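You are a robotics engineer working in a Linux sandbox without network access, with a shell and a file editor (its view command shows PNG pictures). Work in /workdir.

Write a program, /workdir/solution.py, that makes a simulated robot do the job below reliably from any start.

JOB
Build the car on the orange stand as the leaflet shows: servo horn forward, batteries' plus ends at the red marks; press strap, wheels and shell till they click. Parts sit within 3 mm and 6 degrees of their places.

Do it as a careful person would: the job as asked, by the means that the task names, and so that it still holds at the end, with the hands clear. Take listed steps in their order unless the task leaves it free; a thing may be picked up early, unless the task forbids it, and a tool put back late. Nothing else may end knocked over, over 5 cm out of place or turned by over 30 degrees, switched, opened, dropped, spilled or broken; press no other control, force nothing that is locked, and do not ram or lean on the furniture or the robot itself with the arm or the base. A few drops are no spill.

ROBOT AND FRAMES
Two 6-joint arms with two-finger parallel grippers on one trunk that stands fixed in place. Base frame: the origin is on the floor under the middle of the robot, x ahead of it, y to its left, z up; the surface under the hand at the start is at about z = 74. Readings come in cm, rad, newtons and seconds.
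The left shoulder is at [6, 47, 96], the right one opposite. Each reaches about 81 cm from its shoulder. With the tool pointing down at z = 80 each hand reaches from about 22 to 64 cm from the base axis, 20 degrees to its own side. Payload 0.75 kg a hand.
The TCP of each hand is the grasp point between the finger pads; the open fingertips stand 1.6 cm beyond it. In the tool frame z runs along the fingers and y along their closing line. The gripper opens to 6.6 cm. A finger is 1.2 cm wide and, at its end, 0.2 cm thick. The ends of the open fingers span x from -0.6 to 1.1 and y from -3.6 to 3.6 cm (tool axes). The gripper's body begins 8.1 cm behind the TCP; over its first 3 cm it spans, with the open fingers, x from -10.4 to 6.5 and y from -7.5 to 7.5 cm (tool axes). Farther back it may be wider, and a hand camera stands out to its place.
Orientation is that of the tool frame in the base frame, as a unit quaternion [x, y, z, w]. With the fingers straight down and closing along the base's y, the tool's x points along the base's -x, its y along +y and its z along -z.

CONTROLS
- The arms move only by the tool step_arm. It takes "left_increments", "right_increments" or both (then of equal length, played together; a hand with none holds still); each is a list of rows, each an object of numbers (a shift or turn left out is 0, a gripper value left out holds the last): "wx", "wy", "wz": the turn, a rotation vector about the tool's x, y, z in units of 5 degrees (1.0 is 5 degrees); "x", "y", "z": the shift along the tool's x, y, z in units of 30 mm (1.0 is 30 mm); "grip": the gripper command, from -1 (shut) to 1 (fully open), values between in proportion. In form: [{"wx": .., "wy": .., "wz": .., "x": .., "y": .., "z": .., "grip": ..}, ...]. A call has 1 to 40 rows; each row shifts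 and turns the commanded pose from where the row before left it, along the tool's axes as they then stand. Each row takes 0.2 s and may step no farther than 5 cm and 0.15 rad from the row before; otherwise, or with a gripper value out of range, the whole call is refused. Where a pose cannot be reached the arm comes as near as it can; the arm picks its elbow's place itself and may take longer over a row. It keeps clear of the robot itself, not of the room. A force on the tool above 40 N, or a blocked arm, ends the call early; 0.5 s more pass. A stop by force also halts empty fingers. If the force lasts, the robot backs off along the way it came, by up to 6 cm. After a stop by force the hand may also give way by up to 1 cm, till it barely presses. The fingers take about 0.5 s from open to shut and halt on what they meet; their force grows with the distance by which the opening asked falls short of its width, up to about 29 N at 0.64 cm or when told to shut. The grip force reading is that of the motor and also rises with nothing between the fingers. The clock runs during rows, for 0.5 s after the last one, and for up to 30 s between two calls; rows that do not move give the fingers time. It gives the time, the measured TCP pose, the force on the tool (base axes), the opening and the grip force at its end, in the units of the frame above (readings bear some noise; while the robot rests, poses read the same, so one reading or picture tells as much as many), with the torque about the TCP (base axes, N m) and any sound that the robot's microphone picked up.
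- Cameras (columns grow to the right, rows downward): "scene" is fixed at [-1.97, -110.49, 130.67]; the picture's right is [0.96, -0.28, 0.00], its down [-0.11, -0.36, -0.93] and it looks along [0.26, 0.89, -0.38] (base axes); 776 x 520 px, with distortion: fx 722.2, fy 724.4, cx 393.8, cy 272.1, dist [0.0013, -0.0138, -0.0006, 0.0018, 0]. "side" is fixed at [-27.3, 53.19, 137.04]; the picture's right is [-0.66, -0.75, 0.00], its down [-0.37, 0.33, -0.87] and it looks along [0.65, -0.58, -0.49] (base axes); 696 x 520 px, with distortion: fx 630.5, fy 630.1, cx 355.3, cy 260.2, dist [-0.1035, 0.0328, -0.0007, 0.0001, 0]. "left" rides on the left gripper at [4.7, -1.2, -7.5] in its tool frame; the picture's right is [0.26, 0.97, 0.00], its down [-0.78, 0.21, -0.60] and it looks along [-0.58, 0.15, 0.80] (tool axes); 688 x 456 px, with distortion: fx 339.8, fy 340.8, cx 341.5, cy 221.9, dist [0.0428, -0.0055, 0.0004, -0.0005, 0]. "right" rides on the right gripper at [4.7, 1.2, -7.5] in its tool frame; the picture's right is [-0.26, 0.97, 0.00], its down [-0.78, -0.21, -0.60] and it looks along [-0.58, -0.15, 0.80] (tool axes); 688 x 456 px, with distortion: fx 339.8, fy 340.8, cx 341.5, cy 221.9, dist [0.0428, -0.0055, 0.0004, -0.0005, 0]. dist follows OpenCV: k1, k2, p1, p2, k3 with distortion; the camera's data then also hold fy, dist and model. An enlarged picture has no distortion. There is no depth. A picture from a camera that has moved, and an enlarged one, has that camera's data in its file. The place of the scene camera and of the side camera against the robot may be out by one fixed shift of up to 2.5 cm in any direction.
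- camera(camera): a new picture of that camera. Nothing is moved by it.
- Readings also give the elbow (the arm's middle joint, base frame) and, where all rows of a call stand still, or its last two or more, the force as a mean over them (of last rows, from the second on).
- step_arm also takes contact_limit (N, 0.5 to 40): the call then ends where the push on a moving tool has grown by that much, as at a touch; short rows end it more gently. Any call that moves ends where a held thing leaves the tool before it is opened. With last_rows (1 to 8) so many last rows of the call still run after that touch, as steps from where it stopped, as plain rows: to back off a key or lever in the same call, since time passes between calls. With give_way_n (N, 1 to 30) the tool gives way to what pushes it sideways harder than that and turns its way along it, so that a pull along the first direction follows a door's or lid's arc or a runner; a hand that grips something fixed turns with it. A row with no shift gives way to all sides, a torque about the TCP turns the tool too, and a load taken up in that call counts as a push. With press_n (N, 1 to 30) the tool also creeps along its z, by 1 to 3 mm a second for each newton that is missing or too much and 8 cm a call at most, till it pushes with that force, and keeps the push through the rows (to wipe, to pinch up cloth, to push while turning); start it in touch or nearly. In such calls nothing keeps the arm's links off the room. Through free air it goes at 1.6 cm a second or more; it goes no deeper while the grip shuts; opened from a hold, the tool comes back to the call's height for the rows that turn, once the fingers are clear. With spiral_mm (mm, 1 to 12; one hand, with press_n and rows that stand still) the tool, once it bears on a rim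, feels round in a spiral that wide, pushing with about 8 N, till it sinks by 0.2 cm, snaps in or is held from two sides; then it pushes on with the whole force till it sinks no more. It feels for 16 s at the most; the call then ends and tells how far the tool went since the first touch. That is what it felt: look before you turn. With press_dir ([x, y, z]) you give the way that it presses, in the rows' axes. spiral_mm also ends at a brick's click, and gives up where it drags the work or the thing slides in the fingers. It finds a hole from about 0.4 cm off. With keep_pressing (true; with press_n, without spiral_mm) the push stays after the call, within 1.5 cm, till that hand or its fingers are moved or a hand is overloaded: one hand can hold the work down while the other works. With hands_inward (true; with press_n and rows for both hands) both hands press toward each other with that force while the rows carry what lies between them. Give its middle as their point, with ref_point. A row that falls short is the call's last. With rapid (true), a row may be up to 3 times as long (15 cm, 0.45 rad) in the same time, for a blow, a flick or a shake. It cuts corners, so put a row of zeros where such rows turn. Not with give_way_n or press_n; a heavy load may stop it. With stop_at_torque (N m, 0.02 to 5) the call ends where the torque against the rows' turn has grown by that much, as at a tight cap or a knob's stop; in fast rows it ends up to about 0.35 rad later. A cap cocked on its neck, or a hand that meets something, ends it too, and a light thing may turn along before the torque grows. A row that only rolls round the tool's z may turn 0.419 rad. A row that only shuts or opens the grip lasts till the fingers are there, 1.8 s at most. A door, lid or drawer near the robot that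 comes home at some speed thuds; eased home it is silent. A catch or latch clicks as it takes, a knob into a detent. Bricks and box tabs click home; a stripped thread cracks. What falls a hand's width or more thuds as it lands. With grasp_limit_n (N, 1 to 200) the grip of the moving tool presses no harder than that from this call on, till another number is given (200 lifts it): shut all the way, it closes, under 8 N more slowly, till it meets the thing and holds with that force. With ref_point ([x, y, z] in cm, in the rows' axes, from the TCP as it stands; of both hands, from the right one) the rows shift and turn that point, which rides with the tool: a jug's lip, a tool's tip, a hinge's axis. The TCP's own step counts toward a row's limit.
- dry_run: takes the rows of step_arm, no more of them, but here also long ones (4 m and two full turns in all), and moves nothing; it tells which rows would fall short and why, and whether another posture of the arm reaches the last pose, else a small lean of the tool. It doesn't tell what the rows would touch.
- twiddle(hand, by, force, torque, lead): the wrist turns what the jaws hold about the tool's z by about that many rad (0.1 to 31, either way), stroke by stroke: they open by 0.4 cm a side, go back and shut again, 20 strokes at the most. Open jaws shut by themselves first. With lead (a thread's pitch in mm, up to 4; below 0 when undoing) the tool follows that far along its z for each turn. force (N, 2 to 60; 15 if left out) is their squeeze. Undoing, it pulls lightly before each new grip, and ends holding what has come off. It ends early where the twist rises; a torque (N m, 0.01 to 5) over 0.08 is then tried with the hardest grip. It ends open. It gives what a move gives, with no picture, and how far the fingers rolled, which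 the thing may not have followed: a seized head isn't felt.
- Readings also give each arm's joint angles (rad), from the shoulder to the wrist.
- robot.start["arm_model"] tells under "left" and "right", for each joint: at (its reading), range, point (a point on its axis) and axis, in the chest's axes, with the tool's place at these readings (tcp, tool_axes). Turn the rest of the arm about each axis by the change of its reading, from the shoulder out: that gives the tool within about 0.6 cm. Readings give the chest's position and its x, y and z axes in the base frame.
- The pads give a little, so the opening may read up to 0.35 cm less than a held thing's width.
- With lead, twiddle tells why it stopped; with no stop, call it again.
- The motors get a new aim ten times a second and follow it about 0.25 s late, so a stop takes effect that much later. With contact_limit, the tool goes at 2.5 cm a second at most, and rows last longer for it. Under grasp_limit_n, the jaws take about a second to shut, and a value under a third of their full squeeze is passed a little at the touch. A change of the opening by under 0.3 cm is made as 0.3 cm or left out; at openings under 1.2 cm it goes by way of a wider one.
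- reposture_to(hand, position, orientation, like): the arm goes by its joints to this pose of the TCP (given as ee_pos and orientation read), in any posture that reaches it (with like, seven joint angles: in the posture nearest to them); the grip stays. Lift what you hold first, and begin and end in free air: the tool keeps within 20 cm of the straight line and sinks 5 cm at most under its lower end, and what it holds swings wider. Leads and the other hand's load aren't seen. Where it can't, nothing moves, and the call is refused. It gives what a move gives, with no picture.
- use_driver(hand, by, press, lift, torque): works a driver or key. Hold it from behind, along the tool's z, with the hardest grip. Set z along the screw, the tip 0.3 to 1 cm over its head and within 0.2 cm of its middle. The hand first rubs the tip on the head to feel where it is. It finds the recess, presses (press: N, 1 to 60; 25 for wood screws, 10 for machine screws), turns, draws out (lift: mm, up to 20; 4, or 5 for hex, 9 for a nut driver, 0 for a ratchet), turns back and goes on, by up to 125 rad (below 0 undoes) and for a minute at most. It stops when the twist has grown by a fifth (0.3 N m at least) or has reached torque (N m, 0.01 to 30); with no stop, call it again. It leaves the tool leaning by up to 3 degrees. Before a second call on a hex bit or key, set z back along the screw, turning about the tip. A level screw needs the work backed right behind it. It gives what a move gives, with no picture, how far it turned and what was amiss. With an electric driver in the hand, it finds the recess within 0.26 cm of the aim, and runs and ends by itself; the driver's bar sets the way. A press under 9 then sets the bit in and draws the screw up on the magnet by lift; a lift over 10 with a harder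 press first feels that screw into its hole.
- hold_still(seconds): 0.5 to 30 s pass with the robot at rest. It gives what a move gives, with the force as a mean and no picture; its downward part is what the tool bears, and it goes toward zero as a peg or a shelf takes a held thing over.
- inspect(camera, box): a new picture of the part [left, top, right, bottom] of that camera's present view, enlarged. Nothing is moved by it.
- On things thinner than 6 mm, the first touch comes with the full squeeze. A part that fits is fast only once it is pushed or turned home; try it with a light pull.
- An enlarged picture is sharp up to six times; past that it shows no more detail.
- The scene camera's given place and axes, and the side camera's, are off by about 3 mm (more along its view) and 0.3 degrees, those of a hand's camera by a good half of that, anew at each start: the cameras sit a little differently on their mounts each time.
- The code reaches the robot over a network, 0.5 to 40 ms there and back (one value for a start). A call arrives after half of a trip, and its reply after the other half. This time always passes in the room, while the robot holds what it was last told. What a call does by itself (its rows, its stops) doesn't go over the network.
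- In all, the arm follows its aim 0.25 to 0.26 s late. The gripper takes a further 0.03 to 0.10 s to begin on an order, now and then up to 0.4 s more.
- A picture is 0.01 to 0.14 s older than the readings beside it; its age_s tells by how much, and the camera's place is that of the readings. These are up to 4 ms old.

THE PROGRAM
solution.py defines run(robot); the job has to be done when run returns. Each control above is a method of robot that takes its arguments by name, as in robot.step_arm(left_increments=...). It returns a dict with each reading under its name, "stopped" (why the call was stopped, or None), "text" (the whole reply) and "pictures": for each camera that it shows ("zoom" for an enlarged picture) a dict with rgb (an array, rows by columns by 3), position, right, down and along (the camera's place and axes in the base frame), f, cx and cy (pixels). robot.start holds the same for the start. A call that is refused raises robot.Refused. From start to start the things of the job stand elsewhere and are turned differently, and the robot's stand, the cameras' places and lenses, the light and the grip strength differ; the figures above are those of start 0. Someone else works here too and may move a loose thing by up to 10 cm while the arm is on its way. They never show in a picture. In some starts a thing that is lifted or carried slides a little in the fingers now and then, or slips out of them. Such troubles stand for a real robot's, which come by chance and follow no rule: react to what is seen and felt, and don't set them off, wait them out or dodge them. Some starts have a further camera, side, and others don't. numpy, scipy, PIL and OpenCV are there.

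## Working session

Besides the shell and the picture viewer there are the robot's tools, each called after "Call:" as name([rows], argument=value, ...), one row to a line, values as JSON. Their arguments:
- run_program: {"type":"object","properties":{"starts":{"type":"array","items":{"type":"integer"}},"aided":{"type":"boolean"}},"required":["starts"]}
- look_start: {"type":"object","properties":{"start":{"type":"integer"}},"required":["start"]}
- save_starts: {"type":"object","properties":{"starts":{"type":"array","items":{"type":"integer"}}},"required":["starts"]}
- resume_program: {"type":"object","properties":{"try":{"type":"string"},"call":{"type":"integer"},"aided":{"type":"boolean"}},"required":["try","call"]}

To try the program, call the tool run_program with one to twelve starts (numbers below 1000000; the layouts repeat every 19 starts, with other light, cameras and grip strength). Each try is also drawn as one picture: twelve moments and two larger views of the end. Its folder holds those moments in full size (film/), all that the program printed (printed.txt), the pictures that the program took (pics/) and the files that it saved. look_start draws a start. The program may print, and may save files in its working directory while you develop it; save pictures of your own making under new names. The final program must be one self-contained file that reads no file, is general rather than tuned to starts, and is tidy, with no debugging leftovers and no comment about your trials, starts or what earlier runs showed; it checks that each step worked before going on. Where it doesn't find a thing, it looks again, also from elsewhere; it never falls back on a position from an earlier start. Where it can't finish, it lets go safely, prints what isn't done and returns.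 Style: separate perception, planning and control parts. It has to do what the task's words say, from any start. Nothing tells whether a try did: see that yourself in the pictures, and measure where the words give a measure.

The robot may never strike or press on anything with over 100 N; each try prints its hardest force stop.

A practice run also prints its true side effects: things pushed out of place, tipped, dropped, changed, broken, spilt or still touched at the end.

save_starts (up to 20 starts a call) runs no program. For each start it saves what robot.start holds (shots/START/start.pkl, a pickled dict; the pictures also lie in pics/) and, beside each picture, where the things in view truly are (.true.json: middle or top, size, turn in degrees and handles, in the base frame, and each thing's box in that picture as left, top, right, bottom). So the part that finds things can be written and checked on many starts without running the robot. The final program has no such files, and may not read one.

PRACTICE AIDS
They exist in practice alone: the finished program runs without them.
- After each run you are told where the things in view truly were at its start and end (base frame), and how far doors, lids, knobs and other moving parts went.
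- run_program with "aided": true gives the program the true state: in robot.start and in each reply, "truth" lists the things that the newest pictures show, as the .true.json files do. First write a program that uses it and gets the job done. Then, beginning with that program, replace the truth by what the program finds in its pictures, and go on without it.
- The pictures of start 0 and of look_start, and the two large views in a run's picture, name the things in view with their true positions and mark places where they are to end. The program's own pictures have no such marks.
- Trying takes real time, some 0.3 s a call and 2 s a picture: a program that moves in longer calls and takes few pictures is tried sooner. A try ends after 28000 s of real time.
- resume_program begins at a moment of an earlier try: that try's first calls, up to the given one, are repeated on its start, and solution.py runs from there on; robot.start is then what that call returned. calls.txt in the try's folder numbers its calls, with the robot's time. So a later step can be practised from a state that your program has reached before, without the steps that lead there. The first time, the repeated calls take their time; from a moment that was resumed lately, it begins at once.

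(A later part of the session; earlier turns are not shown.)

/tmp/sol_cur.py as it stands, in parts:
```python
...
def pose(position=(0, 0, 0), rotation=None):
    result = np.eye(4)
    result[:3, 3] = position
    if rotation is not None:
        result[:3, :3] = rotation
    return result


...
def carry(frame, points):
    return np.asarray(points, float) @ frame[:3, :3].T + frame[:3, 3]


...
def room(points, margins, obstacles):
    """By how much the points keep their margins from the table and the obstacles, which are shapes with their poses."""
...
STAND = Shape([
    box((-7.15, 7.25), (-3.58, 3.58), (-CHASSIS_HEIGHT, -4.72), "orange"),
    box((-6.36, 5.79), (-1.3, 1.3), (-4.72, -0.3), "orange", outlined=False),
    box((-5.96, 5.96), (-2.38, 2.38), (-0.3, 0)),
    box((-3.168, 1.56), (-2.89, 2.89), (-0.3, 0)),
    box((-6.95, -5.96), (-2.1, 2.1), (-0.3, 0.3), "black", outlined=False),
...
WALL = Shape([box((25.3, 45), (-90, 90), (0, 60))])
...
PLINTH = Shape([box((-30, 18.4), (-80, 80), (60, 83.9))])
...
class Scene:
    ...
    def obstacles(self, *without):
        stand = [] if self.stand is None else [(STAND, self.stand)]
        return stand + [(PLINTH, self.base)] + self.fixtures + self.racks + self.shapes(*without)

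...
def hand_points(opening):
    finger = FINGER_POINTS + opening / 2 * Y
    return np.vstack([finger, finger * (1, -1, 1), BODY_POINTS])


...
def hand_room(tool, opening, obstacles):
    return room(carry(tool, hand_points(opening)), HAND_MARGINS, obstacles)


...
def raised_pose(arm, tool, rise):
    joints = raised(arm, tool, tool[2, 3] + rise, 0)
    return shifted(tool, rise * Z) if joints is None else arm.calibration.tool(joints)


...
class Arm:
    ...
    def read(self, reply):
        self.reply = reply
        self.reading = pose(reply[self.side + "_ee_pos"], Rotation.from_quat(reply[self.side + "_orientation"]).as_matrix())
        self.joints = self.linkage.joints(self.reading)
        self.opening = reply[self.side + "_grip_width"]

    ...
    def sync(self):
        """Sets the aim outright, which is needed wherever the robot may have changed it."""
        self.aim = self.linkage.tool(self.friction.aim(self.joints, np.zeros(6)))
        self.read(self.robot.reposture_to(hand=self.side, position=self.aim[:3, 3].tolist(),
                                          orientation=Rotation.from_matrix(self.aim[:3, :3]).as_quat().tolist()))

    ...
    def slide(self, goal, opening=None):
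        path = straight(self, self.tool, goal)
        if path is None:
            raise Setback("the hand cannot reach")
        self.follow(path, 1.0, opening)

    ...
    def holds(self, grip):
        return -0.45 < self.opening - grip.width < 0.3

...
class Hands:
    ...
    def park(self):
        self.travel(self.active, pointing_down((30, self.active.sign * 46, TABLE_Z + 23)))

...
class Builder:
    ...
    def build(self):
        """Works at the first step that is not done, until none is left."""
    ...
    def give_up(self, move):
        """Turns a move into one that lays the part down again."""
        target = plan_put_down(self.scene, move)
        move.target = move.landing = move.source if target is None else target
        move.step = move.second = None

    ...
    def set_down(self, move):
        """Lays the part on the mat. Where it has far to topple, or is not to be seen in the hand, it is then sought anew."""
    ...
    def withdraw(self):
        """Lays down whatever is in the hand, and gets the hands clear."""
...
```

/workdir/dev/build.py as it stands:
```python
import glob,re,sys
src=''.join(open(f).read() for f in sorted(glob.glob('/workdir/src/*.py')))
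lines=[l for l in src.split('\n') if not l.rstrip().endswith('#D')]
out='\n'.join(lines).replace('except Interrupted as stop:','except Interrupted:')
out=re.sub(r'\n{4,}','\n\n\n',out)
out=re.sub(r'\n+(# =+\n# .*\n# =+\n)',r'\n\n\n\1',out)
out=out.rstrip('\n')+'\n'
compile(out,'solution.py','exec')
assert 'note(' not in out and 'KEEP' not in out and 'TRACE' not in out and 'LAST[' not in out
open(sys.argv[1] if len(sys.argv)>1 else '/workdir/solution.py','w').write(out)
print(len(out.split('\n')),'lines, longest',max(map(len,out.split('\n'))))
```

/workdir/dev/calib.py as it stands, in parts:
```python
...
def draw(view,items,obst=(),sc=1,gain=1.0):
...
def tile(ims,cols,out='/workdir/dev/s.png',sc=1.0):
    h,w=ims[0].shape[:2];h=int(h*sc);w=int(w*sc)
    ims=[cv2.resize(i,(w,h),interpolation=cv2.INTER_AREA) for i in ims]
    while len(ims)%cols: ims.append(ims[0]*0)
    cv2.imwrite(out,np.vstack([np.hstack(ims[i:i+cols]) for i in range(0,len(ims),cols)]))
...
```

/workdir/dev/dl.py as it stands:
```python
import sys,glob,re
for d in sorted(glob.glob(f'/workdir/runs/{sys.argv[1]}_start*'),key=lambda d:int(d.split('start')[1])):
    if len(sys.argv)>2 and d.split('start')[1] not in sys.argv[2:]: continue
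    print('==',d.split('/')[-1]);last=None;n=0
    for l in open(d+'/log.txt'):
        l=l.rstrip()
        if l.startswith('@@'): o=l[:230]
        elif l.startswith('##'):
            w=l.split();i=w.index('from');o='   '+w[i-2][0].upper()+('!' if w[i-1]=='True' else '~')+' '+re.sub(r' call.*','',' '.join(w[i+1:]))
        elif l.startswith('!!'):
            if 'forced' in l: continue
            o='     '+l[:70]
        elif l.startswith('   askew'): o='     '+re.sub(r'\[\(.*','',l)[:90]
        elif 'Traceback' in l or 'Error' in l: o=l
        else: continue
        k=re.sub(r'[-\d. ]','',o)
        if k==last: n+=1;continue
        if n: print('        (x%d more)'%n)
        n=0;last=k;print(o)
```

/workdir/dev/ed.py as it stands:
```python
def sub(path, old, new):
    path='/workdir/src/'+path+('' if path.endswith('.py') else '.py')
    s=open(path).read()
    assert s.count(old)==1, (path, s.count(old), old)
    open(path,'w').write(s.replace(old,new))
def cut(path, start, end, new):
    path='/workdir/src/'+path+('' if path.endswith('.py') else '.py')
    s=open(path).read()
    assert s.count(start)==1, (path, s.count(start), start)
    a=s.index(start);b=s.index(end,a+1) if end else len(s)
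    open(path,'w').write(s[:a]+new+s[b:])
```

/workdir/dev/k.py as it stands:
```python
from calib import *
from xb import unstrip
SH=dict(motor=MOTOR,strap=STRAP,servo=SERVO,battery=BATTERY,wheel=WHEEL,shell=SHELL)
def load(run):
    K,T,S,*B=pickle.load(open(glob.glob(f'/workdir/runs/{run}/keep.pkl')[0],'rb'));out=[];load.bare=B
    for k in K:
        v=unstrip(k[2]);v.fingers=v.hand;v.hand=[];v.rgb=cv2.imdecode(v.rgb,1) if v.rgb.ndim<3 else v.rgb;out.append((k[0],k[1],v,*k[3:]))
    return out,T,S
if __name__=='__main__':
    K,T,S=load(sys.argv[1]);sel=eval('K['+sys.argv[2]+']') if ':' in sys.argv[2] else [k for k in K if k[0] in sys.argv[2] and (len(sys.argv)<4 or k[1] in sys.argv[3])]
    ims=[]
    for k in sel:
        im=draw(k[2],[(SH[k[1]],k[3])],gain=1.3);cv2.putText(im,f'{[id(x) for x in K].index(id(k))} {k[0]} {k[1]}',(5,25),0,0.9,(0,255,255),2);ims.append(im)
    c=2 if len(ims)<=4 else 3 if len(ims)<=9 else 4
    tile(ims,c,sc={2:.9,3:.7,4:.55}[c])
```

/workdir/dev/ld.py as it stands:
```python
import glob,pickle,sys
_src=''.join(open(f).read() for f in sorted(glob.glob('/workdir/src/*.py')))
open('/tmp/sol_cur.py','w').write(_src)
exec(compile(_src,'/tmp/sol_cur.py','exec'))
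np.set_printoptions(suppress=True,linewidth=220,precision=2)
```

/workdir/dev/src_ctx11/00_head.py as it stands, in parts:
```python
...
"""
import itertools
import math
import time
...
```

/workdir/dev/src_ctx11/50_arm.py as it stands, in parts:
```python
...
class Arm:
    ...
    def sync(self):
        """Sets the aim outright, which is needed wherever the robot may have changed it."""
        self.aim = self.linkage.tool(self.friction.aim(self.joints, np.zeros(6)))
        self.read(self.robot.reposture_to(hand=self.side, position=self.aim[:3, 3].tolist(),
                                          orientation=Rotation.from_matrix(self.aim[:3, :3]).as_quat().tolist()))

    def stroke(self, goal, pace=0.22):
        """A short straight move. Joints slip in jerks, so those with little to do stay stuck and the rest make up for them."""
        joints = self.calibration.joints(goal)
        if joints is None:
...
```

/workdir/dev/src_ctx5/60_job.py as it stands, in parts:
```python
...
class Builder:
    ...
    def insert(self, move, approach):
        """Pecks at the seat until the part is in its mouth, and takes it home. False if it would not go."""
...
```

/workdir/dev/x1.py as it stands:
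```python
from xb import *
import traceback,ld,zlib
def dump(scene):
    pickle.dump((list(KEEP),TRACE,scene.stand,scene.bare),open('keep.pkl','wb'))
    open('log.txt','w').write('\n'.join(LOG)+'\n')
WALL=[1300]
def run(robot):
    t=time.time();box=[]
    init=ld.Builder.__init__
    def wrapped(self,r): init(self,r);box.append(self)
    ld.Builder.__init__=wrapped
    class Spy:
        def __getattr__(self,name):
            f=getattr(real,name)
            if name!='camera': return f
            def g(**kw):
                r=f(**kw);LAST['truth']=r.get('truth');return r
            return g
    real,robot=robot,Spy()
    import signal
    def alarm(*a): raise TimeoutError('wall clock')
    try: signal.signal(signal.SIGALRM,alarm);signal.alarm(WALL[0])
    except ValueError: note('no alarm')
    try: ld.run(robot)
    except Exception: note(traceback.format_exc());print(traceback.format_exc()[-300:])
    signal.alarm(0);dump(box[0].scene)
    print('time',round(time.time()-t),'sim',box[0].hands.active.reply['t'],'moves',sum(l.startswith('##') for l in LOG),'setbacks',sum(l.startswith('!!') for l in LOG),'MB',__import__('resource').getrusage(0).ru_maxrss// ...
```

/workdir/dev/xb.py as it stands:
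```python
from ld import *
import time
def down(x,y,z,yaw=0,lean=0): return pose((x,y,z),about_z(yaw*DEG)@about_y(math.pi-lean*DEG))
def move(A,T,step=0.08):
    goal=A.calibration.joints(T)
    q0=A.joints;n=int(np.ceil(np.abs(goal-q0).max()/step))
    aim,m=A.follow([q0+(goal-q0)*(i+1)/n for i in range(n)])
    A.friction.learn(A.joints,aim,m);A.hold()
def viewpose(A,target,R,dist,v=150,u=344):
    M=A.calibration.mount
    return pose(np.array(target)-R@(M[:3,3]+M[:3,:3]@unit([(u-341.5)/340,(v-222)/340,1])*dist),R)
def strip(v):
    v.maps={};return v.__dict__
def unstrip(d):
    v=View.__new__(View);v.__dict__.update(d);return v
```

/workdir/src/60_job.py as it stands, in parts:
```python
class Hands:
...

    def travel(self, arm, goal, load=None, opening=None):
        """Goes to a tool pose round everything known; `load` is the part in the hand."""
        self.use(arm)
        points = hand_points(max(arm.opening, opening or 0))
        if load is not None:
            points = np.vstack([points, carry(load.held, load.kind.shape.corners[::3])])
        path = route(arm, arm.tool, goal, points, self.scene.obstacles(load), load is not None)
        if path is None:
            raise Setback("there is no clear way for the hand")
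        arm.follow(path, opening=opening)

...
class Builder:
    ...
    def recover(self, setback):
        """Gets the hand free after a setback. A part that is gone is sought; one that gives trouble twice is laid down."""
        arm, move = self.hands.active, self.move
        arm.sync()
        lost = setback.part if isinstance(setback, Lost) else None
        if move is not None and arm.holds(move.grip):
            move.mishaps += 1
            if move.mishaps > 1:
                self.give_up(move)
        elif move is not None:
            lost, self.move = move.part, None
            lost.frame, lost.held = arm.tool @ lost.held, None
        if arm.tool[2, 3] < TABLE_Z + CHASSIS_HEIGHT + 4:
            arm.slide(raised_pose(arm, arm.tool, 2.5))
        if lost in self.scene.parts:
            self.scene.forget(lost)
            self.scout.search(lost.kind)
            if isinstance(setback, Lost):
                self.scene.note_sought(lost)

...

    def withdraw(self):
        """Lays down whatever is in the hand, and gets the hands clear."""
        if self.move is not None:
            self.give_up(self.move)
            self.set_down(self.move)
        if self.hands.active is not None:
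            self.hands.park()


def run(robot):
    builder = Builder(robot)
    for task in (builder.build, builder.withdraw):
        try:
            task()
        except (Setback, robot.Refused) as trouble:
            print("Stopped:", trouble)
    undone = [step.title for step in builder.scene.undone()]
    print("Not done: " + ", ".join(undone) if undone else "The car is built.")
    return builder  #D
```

```bash
cd /workdir; python dev/dl.py 043; sed -n '/##/,$p' runs/043_start4/log.txt | grep -v settle | cut -c1-200 | tail -50
```

```text
== 043_start4
@@ cfg 4 {'only': ['shell'], 'times': 4, 'limit': 4, 'modes': ('late', 'carry'), 'seed': 3}
   L~ [48.84 26.96 74. ] to [38. 3. 74.] cost 4.45
   R! [38. 3. 74.] to [41.2 -5.01 79.24] cost 2.32
@@ drop body shell carry tool [ 0.95 -0.06  5.52] [(-4.8, 11.4, 1.8, 178, -80.0)] t 97
   L~ [40.2 6.17 77.58] to [42.5 39. 77.58] cost 46.86
        (x1 more)
     !! Setback the shell has moved call 89
   L~ [44.21 38.98 77.58] to [41.92 3.5 80.5 ] cost 36.25
     !! Setback there is no clear way for the hand call 112
== 043_start12
@@ cfg 12 {'only': ['motor', 'battery'], 'times': 1, 'limit': 6, 'modes': ('late', 'hover', 'carry'), 'seed': 3}
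   R! [48.16 0.3 74.77] to [ 50.48 -15. 80.21] cost 6.53
@@ drop motor carry tool [3.7  2.81 3.36] [(6.6, 6.3, 0.8, 0, 154.0)] t 71
   R! [53.45 -8.45 74.77] to [ 50.48 -15. 80.21] cost 10.94
        (x2 more)
@@ drop battery in bay 1 late tool [-1.93 -2.12  4.  ] [(2.7, -5.3, 0.5, 90, -93.0), (4.8, -18.8, 0.9, 90, 90.0), (4.8, -23.0, 0.9, 90, 90.0), (4.8, -27.2, 0.9, 90, 90.0)] t 160
        askew battery [ 49.89 -20.33  74.54] yaw 177 up 0.98  0.86 0.60 1.00 
        askew flat [ 49.88 -20.35  74.52] yaw 176 up 1.00  0.71 0.58 1.00 False
   R! [ 49.89 -20.33 74.54] to [ 46.02 -17.05 80.28] cost 1.31
        (x1 more)
@@ drop battery in bay 3 late tool [-0.35  0.7   4.25] [(-1.0, -2.1, 5.8, 90, -90.0), (-0.4, -0.9, 6.2, 101, -84.0), (4.8, -23.0, 0.9, 90, 90.0), (4.8, -27.2, 0.9, 90, 90.0)] t 225
        askew battery [ 46.67 -15.83  80.31] yaw 173 up 0.97  0.94 0.79 0.99 
   R! [ 46.67 -15.83 80.31] to [ 46.04 -14.34 80.27] cost 1.02
        (x1 more)
@@ drop battery in bay 2 hover tool [ 0.07 -0.67  2.08] [(-0.9, -2.1, 5.8, 90, -90.0), (-0.9, 0.7, 5.8, 90, -89.0), (4.8, -23.0, 0.9, 90, 90.0), (-1.0, -0.6, 5.8, 90, 90.0)] t 285
        askew battery [ 46.17 -15.66  79.9 ] yaw 0 up 1.00  0.92 0.82 0.97 
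   R! [ 52.05 -37.98 74.92] to [ 46.45 -12.95 80.28] cost 1.06
@@ drop battery in bay 4 carry tool [ 3.71 -7.28 -0.05] [(-0.9, -2.1, 5.8, 90, -90.0), (-0.9, 0.7, 5.8, 90, -89.0), (4.3, -4.6, 0.5, 90, -90.0), (-1.0, -0.6, 5.8, 90, 90.0)] t 312
   R~ [ 51.6 -19.59 74.52] to [ 45.5 -25.5 74.52] cost 9.96
   R! [ 45.5 -25.5 74.52] to [ 46.45 -12.95 80.28] cost 0.86
== 043_start13
@@ cfg 13 {'only': ['shell'], 'times': 3, 'limit': 5, 'modes': ('late', 'hover', 'carry'), 'seed': 5}
   L~ [51.65 23.29 74. ] to [37.5 -4.5 74. ] cost 5.93
   R! [37.5 -4.5 74. ] to [49.23 -9. 79.23] cost 1.90
@@ drop body shell carry tool [-8.47  4.7   5.92] [(-10.7, 2.4, 2.2, 5, 159.0)] t 97
        askew shell [38.71 -6.63 74.28] yaw 69 up 1.00  0.85 0.72 1.00 
        askew flat [38.62 -6.52 74.01] yaw 69 up 1.00  0.69 0.71 1.00 False
   R! [38.71 -6.63 74.28] to [49.23 -9. 79.23] cost 1.27
     !! Setback the shell has moved call 52
   R! [36.8 -9.1 74.01] to [49.23 -9. 79.23] cost 1.23
@@ drop body shell late tool [1.1  0.07 5.97] [(1.9, 13.7, 1.9, 178, -112.0)] t 147
        askew shell [51.17  4.77 77.41] yaw -21 up -1.00  0.69 0.79 0.94 
        askew flat [51.33  4.73 77.58] yaw -23 up -0.98  0.49 0.78 0.88 False
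   L~ [51.17 4.77 77.41] to [37.5 -9.41 80.49] cost 40.38
   R! [35.66 -4.54 74.01] to [49.23 -9. 79.23] cost 1.63
@@ drop body shell late tool [0.56 0.23 6.  ] [(1.5, 8.5, 1.8, 178, -91.0)] t 237
        askew shell [50.84 -0.62 77.88] yaw 179 up -0.99  0.47 0.80 0.98 
        askew flat [49.51 -0.5  77.58] yaw 0 up -0.98  0.52 0.61 0.91 False
        askew shell [50.46 -0.54 77.6 ] yaw 0 up -1.00  0.71 0.68 0.80 
        askew flat [50.67 -0.31 77.58] yaw -8 up -0.98  0.36 0.68 0.77 False
   L~ [50.46 -0.54 77.6 ] to [ 37.5 -13.41 80.49] cost 40.24
   R! [36.66 -7.84 74. ] to [49.23 -9. 79.23] cost 1.13
== 043_start15
@@ cfg 15 {'only': ['wheel'], 'times': 1, 'limit': 7, 'modes': ('late', 'carry'), 'seed': 4}
   R! [ 30.01 -23.65 75.63] to [ 34.5 -12.01 80.06] cost 1.34
@@ drop front left wheel carry tool [-5.18 -6.68  0.16] [(-6.3, -9.2, 1.3, 90, -3.0), (-9.2, -19.3, 1.6, 90, 0.0), (-9.2, 19.3, 1.6, 90, 180.0), (-9.2, 14.7, 1.6, 90, 180.0)] t 67
   R! [ 32.91 -18.27 75.24] to [ 34.5 -12.01 80.06] cost 1.34
        (x1 more)
@@ drop rear left wheel carry tool [ -3.12 -13.63  -1.77] [(-4.6, -3.0, 6.0, 90, 0.0), (-3.5, -17.7, 1.3, 90, -179.0), (-9.2, 19.3, 1.6, 90, 180.0), (-9.2, 14.7, 1.6, 90, 180.0)] t 123
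   R! [ 35.73 -26.75 75.24] to [ 43.96 -11.99 80.05] cost 0.13
        (x1 more)
@@ drop front right wheel late tool [-4.57  4.33  1.76] [(-4.6, -3.0, 6.0, 90, 0.0), (4.8, -3.0, 6.0, 90, 180.0), (-9.2, 19.3, 1.6, 90, 180.0), (-5.1, 5.1, 0.5, 0, 163.0)] t 190
   L! [34.11 -3.87 74.49] to [34.54 -5.99 80.06] cost 14.58
   R! [29.98 10.3 75.63] to [43.98 -5.95 80.07] cost 2.17
@@ drop rear right wheel carry tool [-3.5  14.42 -1.71] [(-4.6, -3.0, 6.0, 90, 0.0), (4.8, -3.0, 6.0, 90, 180.0), (-8.2, 21.9, 0.7, 168, -119.0), (-4.6, 3.0, 6.0, 90, 0.0)] t 366
        askew wheel [29.58 10.34 74.55] yaw 99 up 0.24  0.30 1.00 0.40 
        askew flat [29.32  9.54 74.89] yaw -9 up 0.00  0.21 1.00 0.99 False
        askew wheel None 
        askew wheel [ 20.31 -18.28  74.39] yaw -8 up -0.01  0.11 0.06 0.82 
        askew flat [ 19.84 -16.69  74.49] yaw 169 up 0.00  0.07 0.25 0.61 True
        askew wheel None 
        askew wheel [30.99 13.02 74.6 ] yaw 51 up 0.37  0.74 0.98 1.00 
        askew flat [30.92 12.95 74.89] yaw 140 up -0.00  0.60 0.97 1.00 False
   L~ [30.99 13.02 74.6 ] to [28. -3.72 75.26] cost 14.70
     !! Setback the wheel is the wrong way round in the hand call 189
     !! Setback there is no clear way for the hand call 190
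   L~ [35. 13. 74.49] to [25.89 2.81 75.26] cost 13.22
     !! Setback the wheel has moved call 202
   L~ [35.07 12.97 74.51] to [25.81 2.89 75.26] cost 15.43
   R! [26. 3. 75.24] to [43.98 -5.95 80.07] cost 0.95
## body shell left False from [48.84 26.96 74.  ] to [38.  3. 74.] cost 4.45 call 13
   see shell [48.87 26.94 74.  ] yaw 17 up 1.00  0.97 0.61 0.49
  grasp 4.45 4.63 from 6.43 [ 0.02 -0.05  0.01]
  route 2 13 [80.9 83.  85.  85.1 85.1 85.1 85.1 85.1 85.1 85.1 85.  82.1 79.1]
  hold [-0.07 -0.03 -0.01] [ 0.32 -0.42 -0.2 ] 0.91 0.60 0.45
## body shell right True from [38.  3. 74.] to [41.2  -5.01 79.24] cost 2.32 call 32
   see shell [37.98  3.09 73.99] yaw 0 up 1.00  0.93 0.77 0.75
  grasp 4.45 4.63 from 5.53 [0.08 0.05 0.03]
  route 2 10 [80.9 83.  85.  85.1 85.1 85.1 85.1 85.2 85.1 85.1]
@@ drop body shell carry tool [ 0.95 -0.06  5.52] [(-4.8, 11.4, 1.8, 178, -80.0)] t 97
!! Interrupted forced drop call 62
 search ['shell'] [41.06 -5.09] right True
   see shell [40.2   6.17 77.58] yaw 8 up -0.98  0.85 0.77 0.57
## body shell left False from [40.2   6.17 77.58] to [42.5  39.   77.58] cost 46.86 call 64
   see shell [39.87  6.13 77.58] yaw 8 up -0.98  0.91 0.67 0.38
  grasp 0.31 0.25 from 2.05 [0.08 0.05 0.02]
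  route 2 15 [80.  80.  80.1 80.1 80.1 80.1 80.2 80.2 80.1 80.1 80.1 80.1 80.  80.  78.7]
  hold [-0.3   0.01 -0.26] [-0.06 12.24 -0.24] 0.75 0.77 0.11
## body shell left False from [42.5  39.   77.58] to [41.92  3.5  80.5 ] cost 36.24 call 88
   see shell [44.21 38.98 77.58] yaw 1 up -0.98  0.98 0.68 0.51
!! Setback the shell has moved call 89
## body shell left False from [44.21 38.98 77.58] to [41.92  3.5  80.5 ] cost 36.25 call 90
   see shell [44.53 38.96 77.58] yaw 0 up -0.98  0.97 0.69 0.46
  grasp 0.31 0.25 from 2.05 [0.02 0.02 0.02]
  route 2 36 [81.4 86.  84.6 84.  84.1 84.7 85.6 86.4 86.9]
  hold [ 0.08  0.04 -0.29] [-0.51 11.07  0.27] 0.75 0.10 0.60
!! Setback there is no clear way for the hand call 112
!! Setback there is no clear way for the hand call 112
!! Setback there is no clear way for the hand call 112
!! Setback there is no clear way for the hand call 112
!! Setback there is no clear way for the hand call 112
!! Setback there is no clear way for the hand call 112
!! Setback there is no clear way for the hand call 112
!! Setback there is no clear way for the hand call 112
!! Setback there is no clear way for the hand call 112
!! Setback there is no clear way for the hand call 112
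```

View /workdir/runs/043_start4/film.png

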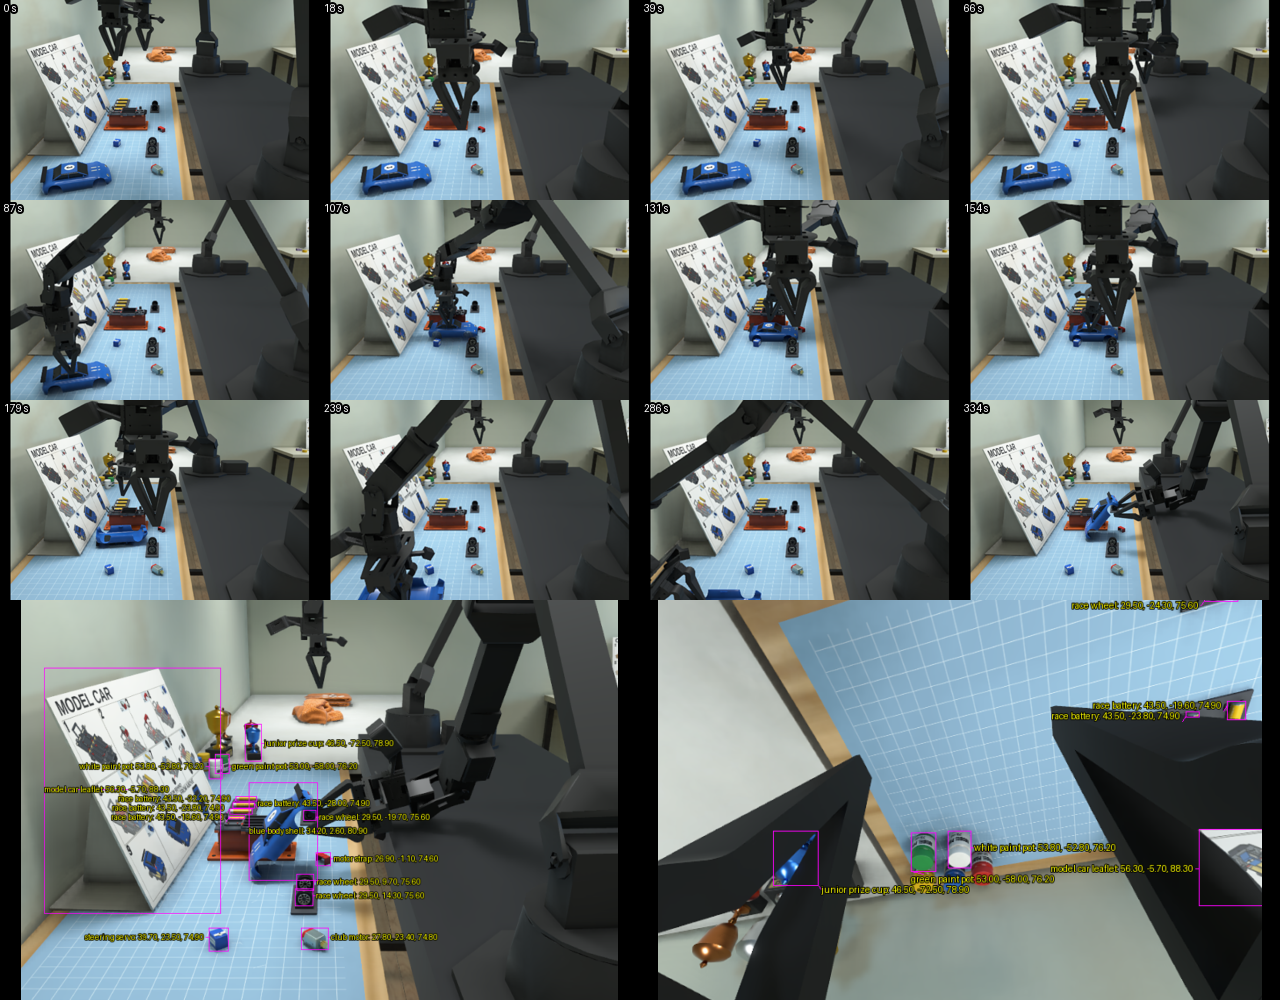

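```bash
cd /workdir; grep -n "leaflet\|stand" runs/043_start4/log.txt | head; cat > dev/t2.py <<'E'
from k import *
import ld
K,T,S=load('043_start4')
print(S[:3,3])
for t in T[-16:]:
    tool=t[5];r=t[3];print(t[0],len(t[1]),tool[:3,3],tool[:3,2],r['left_grip_width'],r['left_force'],r['stopped'],r.get('heard'))
tool=T[-1][5]
foot=pose((*S[:2,3],74))
for nm,ob in dict(plinth=(PLINTH,pose((2.2,0,-0.3))),stand=(STAND,S),wall=(WALL,foot)).items():
    print(nm,room(carry(tool,hand_points(6.6)),0,[ob]))
E
dev/r t2.py; ls runs/043_start4/film | tail -4
```

```text
4:stand right [41.2  -5.01 79.24] yaw 0 up 1.00  0.92 0.65 0.82
5:stand left [39.32 -4.95 79.24] yaw 0 up 1.00  0.69 0.72 0.91
6:leaflet [10.17 -0.83] -1.47
[41.2  -5.01 79.24]
left 9 [44.76 42.63 76.33] [-0.65 -0.01 -0.76] 2.07 [20.3, 0.1, -7.9] None None
left 5 [45.37 42.62 77.11] [-0.65 -0.   -0.76] 2.07 [-11.3, 0.9, -1.3] None None
left 8 [44.78 42.58 76.47] [-0.65 -0.   -0.76] 2.07 [10.7, 0.9, -2.0] None None
left 1 [44.77 42.57 76.46] [-0.65 -0.   -0.76] 2.07 [7.2, -0.2, -2.1] None None
left 1 [44.77 42.58 76.47] [-0.65 -0.   -0.76] 0.31 [5.5, -0.1, -0.1] None None
left 8 [44.89 42.54 78.58] [-0.64 -0.   -0.76] 0.31 [12.3, -1.1, -1.8] None None
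left 40 [43.03  7.04 83.61] [ 0.91 -0.   -0.41] 0.31 [-1.5, 2.6, 4.8] None None
left 4 [43.    7.09 83.53] [ 0.91 -0.   -0.41] 0.31 [1.2, -1.1, -0.9] None None
left 5 [43.07  7.08 83.42] [ 0.97 -0.   -0.24] 0.31 [-1.1, 5.7, 5.9] None None
left 8 [43.2   7.17 82.52] [ 0.97 -0.01 -0.24] 0.31 [-0.9, 0.2, 4.7] None None
left 4 [43.    7.07 82.25] [ 0.97 -0.01 -0.24] 0.31 [-3.1, 10.7, 5.5] None None
left 8 [43.13  6.97 81.36] [ 0.97 -0.01 -0.24] 0.31 [-3.7, 5.6, 7.6] None None
left 1 [43.13  6.96 81.35] [ 0.97 -0.01 -0.24] 0.31 [-0.5, -0.5, -1.3] None None
left 1 [43.12  6.97 81.31] [ 0.97 -0.01 -0.24] 0.66 [0.5, -1.4, -2.5] None None
left 18 [31.39  7.32 84.19] [ 0.97 -0.   -0.24] 0.66 [5.0, -4.5, -4.0] None None
left 1 [31.39  7.33 84.19] [ 0.97 -0.   -0.24] 6.59 [2.5, -4.2, -4.0] None None
plinth -3.088454246520996
stand 5.053184505550476
wall 5.053184505550476
08_179s.png
09_239s.png
10_286s.png
11_334s.png
```

```bash
cd /workdir; python - <<'E'
from PIL import Image
a=Image.open('/workdir/runs/043_start4/film/11_334s.png');print(a.size)
w,h=a.size
a.crop((int(w*.25),int(h*.2),int(w*.95),int(h*.9))).resize((1100,int(1100*h/w)),Image.LANCZOS).save('/workdir/dev/s.png')
E
```

```text
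(640, 400)
```

View /workdir/dev/s.png

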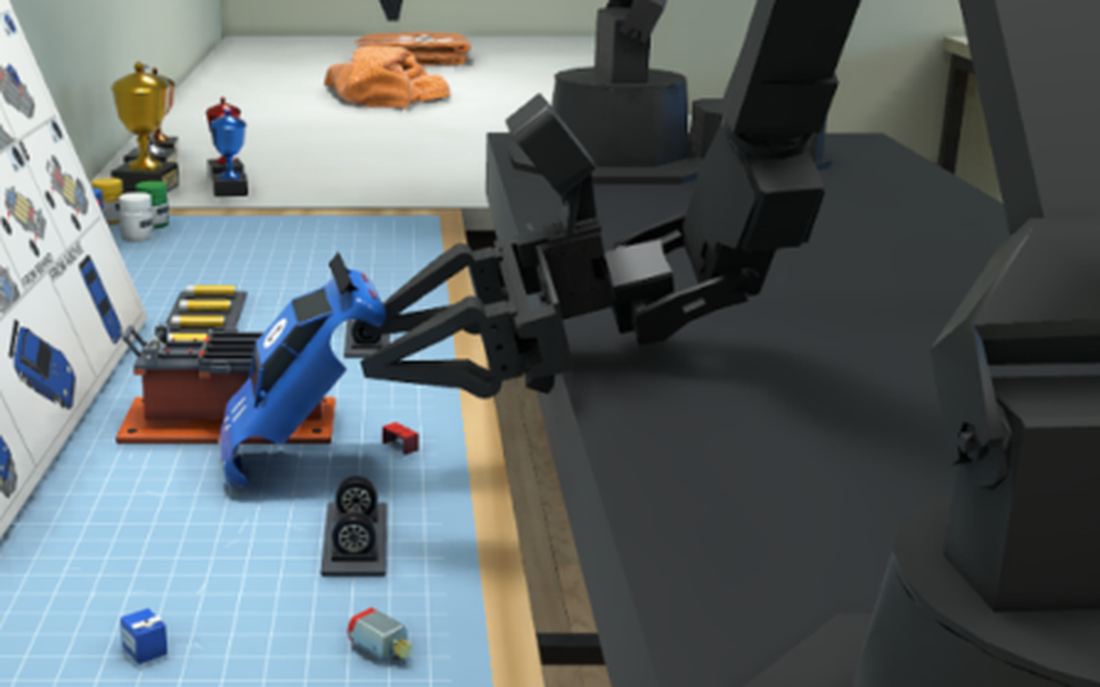

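```bash
cd /workdir; grep -h "Stopped\|Refused\|Error" runs/0[2-4]*_start*/printed.txt | cut -c1-120 | sort | uniq -c | sort -rn | head -20; grep -h '^!!' runs/03[3-9]_start*/log.txt runs/04*_start*/log.txt | sed 's/ call.*//; s/[0-9.]\+/N/g' | cut -c1-110 | sort | uniq -c | sort -rn | head -30
```

```text
      3 Stopped: body shell: no shell can be reached
      2 ValueError: min() iterable argument is empty
      2 Stopped: there is no clear way for the hand
      2 Stopped: the stand is not to be seen
      2 Stopped: motor: no motor can be reached
      2 Stopped: body shell: there is no clear way for the hand
      1 Stopped: rear right wheel: the wheel is not where it was
      1 Stopped: body shell: the shell is not where it was
      1 Stopped: battery in bay 4: there is no clear way for the hand
      1 Stopped: battery in bay 4: no battery can be reached
      1 Stopped: battery in bay 3: stopped in row 26 (right hand): the force on the tool passed its limit at 40 N (the readings 
      1 Stopped: battery in bay 2: no battery can be reached
     48 !! Interrupted forced drop
     25 !! Setback no wheel can be reached
     21 !! Setback there is no clear way for the hand
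     21 !! Setback the wheel has moved
     14 !! Setback no motor can be reached
     12 !! Setback no shell can be reached
     11 !! Lost the wheel is not where it was
      7 !! Setback the servo has moved
      3 !! Setback the wheel does not go in
      3 !! Setback the shell has moved
      2 !! Setback the battery has moved
      2 !! Lost the shell is not where it was
      2 !! Interrupted stopped in row N (right hand): the held thing left the tool; the commanded pose is now the meas
      1 !! Setback the wheel is the wrong way round in the hand
      1 !! Setback the battery does not go in
      1 !! Lost the strap is not where it was
      1 !! Interrupted stopped in row N (right hand): the force on the tool passed its limit at N N (the readings are 
      1 !! Interrupted stopped in row N (left hand): the held thing left the tool; the commanded pose is now the measu
```

```bash
cd /workdir; cat > dev/e1.py <<'E'
from ed import *
sub('60_job','''        if arm.tool[2, 3] < TABLE_Z + CHASSIS_HEIGHT + 4:
            arm.slide(raised_pose(arm, arm.tool, 2.5))
        if lost in''','''        self.hands.get_free()
        if lost in''')
sub('60_job','''    def travel(self, arm, goal''','''    def get_free(self):
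        """Lifts the working hand a little if it is low or close to something."""
        arm = self.active
        if arm.tool[2, 3] < TABLE_Z + CHASSIS_HEIGHT + 4 or hand_room(arm.tool, arm.opening, self.scene.obstacles(*self.scene.parts)) < 0:
            arm.slide(raised_pose(arm, arm.tool, 2.5))

    def travel(self, arm, goal''')
cut('60_job','    def withdraw(self):',None,'''    def withdraw(self):
        """Lays down whatever is in the hand, and gets the hands clear."""
        for attempt in range(5) if self.hands.active is not None else ():
            with contextlib.suppress(Setback):
                if attempt:
                    self.hands.active.sync()
                    self.hands.get_free()
                if self.move is not None and self.move.arm.holds(self.move.grip):
                    self.give_up(self.move)
                    self.set_down(self.move)
                self.hands.park()
                return


def run(robot):
    builder = Builder(robot)
    try:
        builder.build()
    except (Setback, robot.Refused) as trouble:
        print("Stopped:", trouble)
    finally:
        builder.withdraw()
    undone = [step.title for step in builder.scene.undone()]
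    print("Not done: " + ", ".join(undone) if undone else "The car is built.")
    return builder  #D
''')
sub('00_head','import itertools\n','import contextlib\nimport itertools\n')
sub('50_arm','''        self.read(self.robot.reposture_to(hand=self.side, position=self.aim[:3, 3].tolist(),
                                          orientation=Rotation.from_matrix(self.aim[:3, :3]).as_quat().tolist()))
''','''        try:
            self.read(self.robot.reposture_to(hand=self.side, position=self.aim[:3, 3].tolist(),
                                              orientation=Rotation.from_matrix(self.aim[:3, :3]).as_quat().tolist()))
        except self.robot.Refused:
            self.aim = self.reading
''')
E
dev/r e1.py; python - <<'E'
from PIL import Image
a=Image.open('/workdir/runs/043_start12/film.png');print(a.size)
a.crop((0,600,1280,1000)).resize((1920,600),Image.LANCZOS).save('/workdir/dev/s.png')
E
cat > dev/t2.py <<'E'
from k import *
K,T,S=load('043_start12')
sel=[k for k in K if k[0]=='seat'][-2:]
tile([draw(k[2],[],gain=1.2) for k in sel],2,sc=0.9)
E
dev/r t2.py
```

```text
(1280, 1000)
```

View /workdir/dev/s.png

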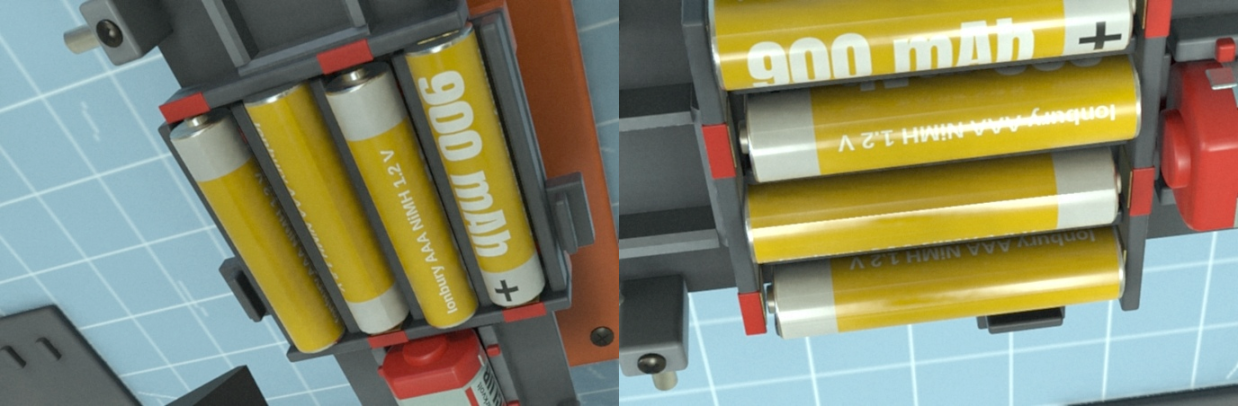

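```bash
cd /workdir; cat > solution.py <<'E'
import sys; sys.path.insert(0,'/workdir/dev')
from x1 import run
E
cat dev/sm.py
```

```text
import sys,glob,re
for d in sorted(glob.glob(f'/workdir/runs/{sys.argv[1]}_start*'),key=lambda d:int(d.split('start')[1])):
    try: L=open(d+'/log.txt').read().split('\n')
    except Exception: print(d,'no log');continue
    out=[];
    for l in L:
        if l.startswith('##'):
            w=l.split();i=w.index('from');out.append(' '+(w[1][:3] if w[2] not in('strap','servo','shell') else w[2][:3])+w[i-2][0].upper()+('' if w[i-1]=='True' else '~'))
        elif l.startswith('!!'): out.append('['+re.sub(r'^!! \w+ (the )?','',l)[:22]+' @'+l.split()[-1]+']')
        elif l.startswith('    peck'): out.append('p')
        elif l.startswith('    laid'): out.append('l')
        elif l.startswith('  hold'): out.append('h')
        elif l.startswith('  grasp'): out.append('g')
        elif l.startswith('    pull'): out.append('u')
        elif l.startswith('    stop'): out.append('S')
        elif 'Traceback' in l: out.append(' CRASH')
    print(d.split('start')[1],''.join(out).replace('gh',':'))
```

Call:
run_program(starts=[164,153,154,162], aided=true)

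```text
start 164: the program ran to its end; ended at 1022 s after 569 calls; force stops 0; side effects: none; picture: runs/044_start164/film.png
truly, at the start (base frame, cm): club motor middle [50.1, 0.3, 74.8], turned -166.0 degrees; steering servo middle [36.9, -8.8, 74.9], turned -175.0 degrees; race battery middle [53.5, -29.6, 74.9], turned 90.0 degrees; race battery middle [53.5, -33.8, 74.9], turned 90.0 degrees; race battery middle [53.5, -38.0, 74.9], turned 90.0 degrees; race battery middle [53.5, -42.2, 74.9], turned 90.0 degrees; motor strap middle [32.8, -1.9, 74.6], turned -10.0 degrees; race wheel middle [39.5, -29.7, 75.6], turned 0.0 degrees; race wheel middle [39.5, -34.3, 75.6], turned 0.0 degrees; race wheel middle [39.5, 4.3, 75.6], turned 180.0 degrees; race wheel middle [39.5, -0.3, 75.6], turned 180.0 degrees; blue body shell middle [58.0, 18.1, 75.9], turned -1.0 degrees; model car leaflet middle [65.6, -19.4, 88.3], turned -89.0 degrees
truly, at the end (base frame, cm): club motor middle [52.1, -15.0, 80.0], turned 180.0 degrees; steering servo middle [44.0, -15.0, 80.2], turned 90.0 degrees; race battery middle [47.8, -17.0, 79.8], turned -90.0 degrees; race battery middle [47.8, -14.3, 79.8], turned -90.0 degrees; race battery middle [47.7, -12.9, 79.8], turned 90.0 degrees; race battery middle [47.7, -15.7, 79.8], turned 90.0 degrees; motor strap middle [51.8, -15.0, 80.4], turned -90.0 degrees; race wheel middle [44.1, -18.0, 80.0], turned 0.0 degrees; race wheel middle [53.5, -18.0, 80.0], turned 0.0 degrees; race wheel middle [53.5, -12.0, 80.0], turned -180.0 degrees; race wheel middle [44.1, -12.0, 80.0], turned -180.0 degrees; blue body shell middle [48.7, -15.0, 81.1], turned 90.0 degrees; white paint pot middle [63.8,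 -62.8, 76.2], turned -87.0 degrees; green paint pot middle [63.0, -68.0, 76.2], turned -85.0 degrees
The car is built.
time 610 sim 1021.5 moves 14 setbacks 1 MB 327

start 153: the program ran to its end; ended at 1444 s after 753 calls; force stops 1, the hardest at 40 N; side effects: none; picture: runs/044_start153/film.png
truly, at the start (base frame, cm): club motor middle [48.4, 16.8, 74.8], turned -90.0 degrees; steering servo middle [49.4, -0.9, 74.9], turned -79.0 degrees; race battery middle [58.5, -29.6, 74.9], turned 90.0 degrees; race battery middle [58.5, -33.8, 74.9], turned 90.0 degrees; race battery middle [58.5, -38.0, 74.9], turned 90.0 degrees; race battery middle [58.5, -42.2, 74.9], turned 90.0 degrees; motor strap middle [62.2, 11.6, 74.6], turned 51.0 degrees; race wheel middle [44.5, -29.7, 75.6], turned 0.0 degrees; race wheel middle [44.5, -34.3, 75.6], turned 0.0 degrees; race wheel middle [44.5, 4.3, 75.6], turned 180.0 degrees; race wheel middle [44.5, -0.3, 75.6], turned 180.0 degrees; blue body shell middle [53.3, 26.9, 75.9], turned -73.0 degrees; model car leaflet middle [70.7, -19.7, 88.3], turned -88.0 degrees
truly, at the end (base frame, cm): club motor middle [57.1, -15.0, 80.0], turned 180.0 degrees; steering servo middle [49.0, -15.0, 80.2], turned 90.0 degrees; race battery middle [52.8, -12.9, 79.8], turned 90.0 degrees; race battery middle [52.7, -15.7, 79.8], turned 90.0 degrees; race battery middle [52.8, -14.3, 79.8], turned -91.0 degrees; race battery middle [52.8, -17.1, 79.8], turned -90.0 degrees; motor strap middle [56.8, -15.0, 80.4], turned -90.0 degrees; race wheel middle [49.1, -18.0, 80.0], turned 0.0 degrees; race wheel middle [58.5, -18.0, 80.0], turned 0.0 degrees; race wheel middle [58.5, -12.0, 80.0],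 turned -180.0 degrees; race wheel middle [49.1, -12.0, 80.0], turned -180.0 degrees; blue body shell middle [53.7, -15.0, 81.1], turned 90.0 degrees
The car is built.
time 846 sim 1443.7 moves 18 setbacks 1 MB 259

start 154: the program ran to its end; ended at 1427 s after 742 calls; force stops 0; side effects: none; picture: runs/044_start154/film.png
truly, at the start (base frame, cm): club motor middle [56.9, 26.0, 74.8], turned 68.0 degrees; steering servo middle [52.2, 13.5, 74.9], turned -173.0 degrees; race battery middle [53.5, -19.6, 74.9], turned 90.0 degrees; race battery middle [53.5, -23.8, 74.9], turned 90.0 degrees; race battery middle [53.5, -28.0, 74.9], turned 90.0 degrees; race battery middle [53.5, -32.2, 74.9], turned 90.0 degrees; motor strap middle [53.5, 21.0, 74.6], turned 165.0 degrees; race wheel middle [39.5, -19.7, 75.6], turned 0.0 degrees; race wheel middle [39.5, -24.3, 75.6], turned 0.0 degrees; race wheel middle [39.5, 14.3, 75.6], turned -180.0 degrees; race wheel middle [39.5, 9.7, 75.6], turned -180.0 degrees; blue body shell middle [49.6, 3.3, 75.9], turned 89.0 degrees; model car leaflet middle [66.4, -5.0, 88.3], turned -90.0 degrees
truly, at the end (base frame, cm): club motor middle [52.2, -5.0, 80.0], turned 180.0 degrees; steering servo middle [44.0, -5.0, 80.2], turned 90.0 degrees; race battery middle [47.7, -3.0, 79.8], turned 90.0 degrees; race battery middle [47.8, -5.7, 79.8], turned 90.0 degrees; race battery middle [47.8, -4.3, 79.8], turned -90.0 degrees; race battery middle [47.8, -7.1, 79.8], turned -90.0 degrees; motor strap middle [51.8, -5.0, 80.4], turned 90.0 degrees; race wheel middle [44.1, -8.0, 80.0], turned 0.0 degrees; race wheel middle [53.5, -8.0, 80.0], turned 0.0 degrees; race wheel middle [44.1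, -2.0, 80.0], turned -180.0 degrees; race wheel middle [53.5, -2.0, 80.0], turned -180.0 degrees; blue body shell middle [48.7, -5.0, 81.1], turned 90.0 degrees; white paint pot middle [63.8, -52.8, 76.2], turned -87.0 degrees; green paint pot middle [63.0, -58.0, 76.2], turned -85.0 degrees; junior prize cup middle [56.5, -72.5, 78.9], turned -81.0 degrees
The car is built.
time 821 sim 1427.2 moves 19 setbacks 2 MB 270

start 162: the program ran to its end; ended at 893 s after 484 calls; force stops 0; side effects: none; picture: runs/044_start162/film.png
truly, at the start (base frame, cm): club motor middle [29.2, -16.6, 74.8], turned 141.0 degrees; steering servo middle [46.7, -3.7, 74.9], turned 30.0 degrees; race battery middle [48.5, -29.6, 74.9], turned 90.0 degrees; race battery middle [48.5, -33.8, 74.9], turned 90.0 degrees; race battery middle [48.5, -38.0, 74.9], turned 90.0 degrees; race battery middle [48.5, -42.2, 74.9], turned 90.0 degrees; motor strap middle [36.6, -8.6, 74.6], turned -173.0 degrees; race wheel middle [34.5, -29.7, 75.6], turned 0.0 degrees; race wheel middle [34.5, -34.3, 75.6], turned 0.0 degrees; race wheel middle [34.5, 4.3, 75.6], turned 180.0 degrees; race wheel middle [34.5, -0.3, 75.6], turned 180.0 degrees; blue body shell middle [40.1, 16.5, 75.9], turned -82.0 degrees; model car leaflet middle [61.4, -15.0, 88.3], turned -90.0 degrees; white paint pot middle [58.8, -62.8, 76.2], turned -87.0 degrees; red paint pot middle [63.5, -60.5, 76.2], turned -110.0 degrees
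truly, at the end (base frame, cm): club motor middle [47.1, -15.0, 80.0], turned -180.0 degrees; steering servo middle [39.0, -15.0, 80.2], turned 90.0 degrees; race battery middle [42.8, -14.3, 79.8], turned -90.0 degrees; race battery middle [42.7, -12.9, 79.8], turned 90.0 degrees; race battery middle [42.7, -15.7, 79.8], turned 90.0 degrees; race battery middle [42.8, -17.1, 79.8], turned -90.0 degrees; motor strap middle [46.8, -15.0, 80.4], turned 90.0 degrees; race wheel middle [39.1, -18.0, 80.0], turned 0.0 degrees; race wheel middle [48.5, -18.0, 80.0], turned 0.0 degrees; race wheel middle [48.5, -12.0, 80.0], turned -180.0 degrees; race wheel middle [39.1, -12.0, 80.0], turned 180.0 degrees; blue body shell middle [43.7, -15.0, 81.1], turned 90.0 degrees; white paint pot middle [58.8, -62.8, 76.2], turned -87.0 degrees; green paint pot middle [58.0, -68.0, 76.2], turned -85.0 degrees; red paint pot middle [63.5, -60.5, 76.2], turned -110.0 degrees; blue paint pot middle [64.2, -65.0, 76.2], turned -115.0 degrees
The car is built.
time 518 sim 893.1 moves 14 setbacks 1 MB 277
```

```bash
cd /workdir; python dev/sm.py 044; cd dev; python build.py sol_044.py
```

```text
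153  motL~: motR:l motR:l strL~: strR:pupupupSuhp serR~: serR:p batR:l batR[fingers do not get rou @303] batR:ll batR:l batR:l froR:p reaR:p froR:p reaR:p sheL~: sheR:p
154  motL~: motR:ll motR:l strL~: strR:p serL~[servo is not where it  @152] serL~: serR:ppp batR:l batR:[battery does not go in @322]h batR:l batR:l batR:l froR:p reaR:p froL:p reaL:p sheL~: sheR:p
162  motR:l strR:p serR:p batR[battery has moved call @98] batR:l batR:l batR:l batR:l froR:p reaR:p froR:p reaR:p sheL~: sheR:p
164  motR:l strR:p serR:pp batR[battery has moved call @110] batR:l batR:ll batR:llhl batR:l froR:p reaR:pppphp froR:p reaR:p sheL~: sheR:p
2355 lines, longest 145
```

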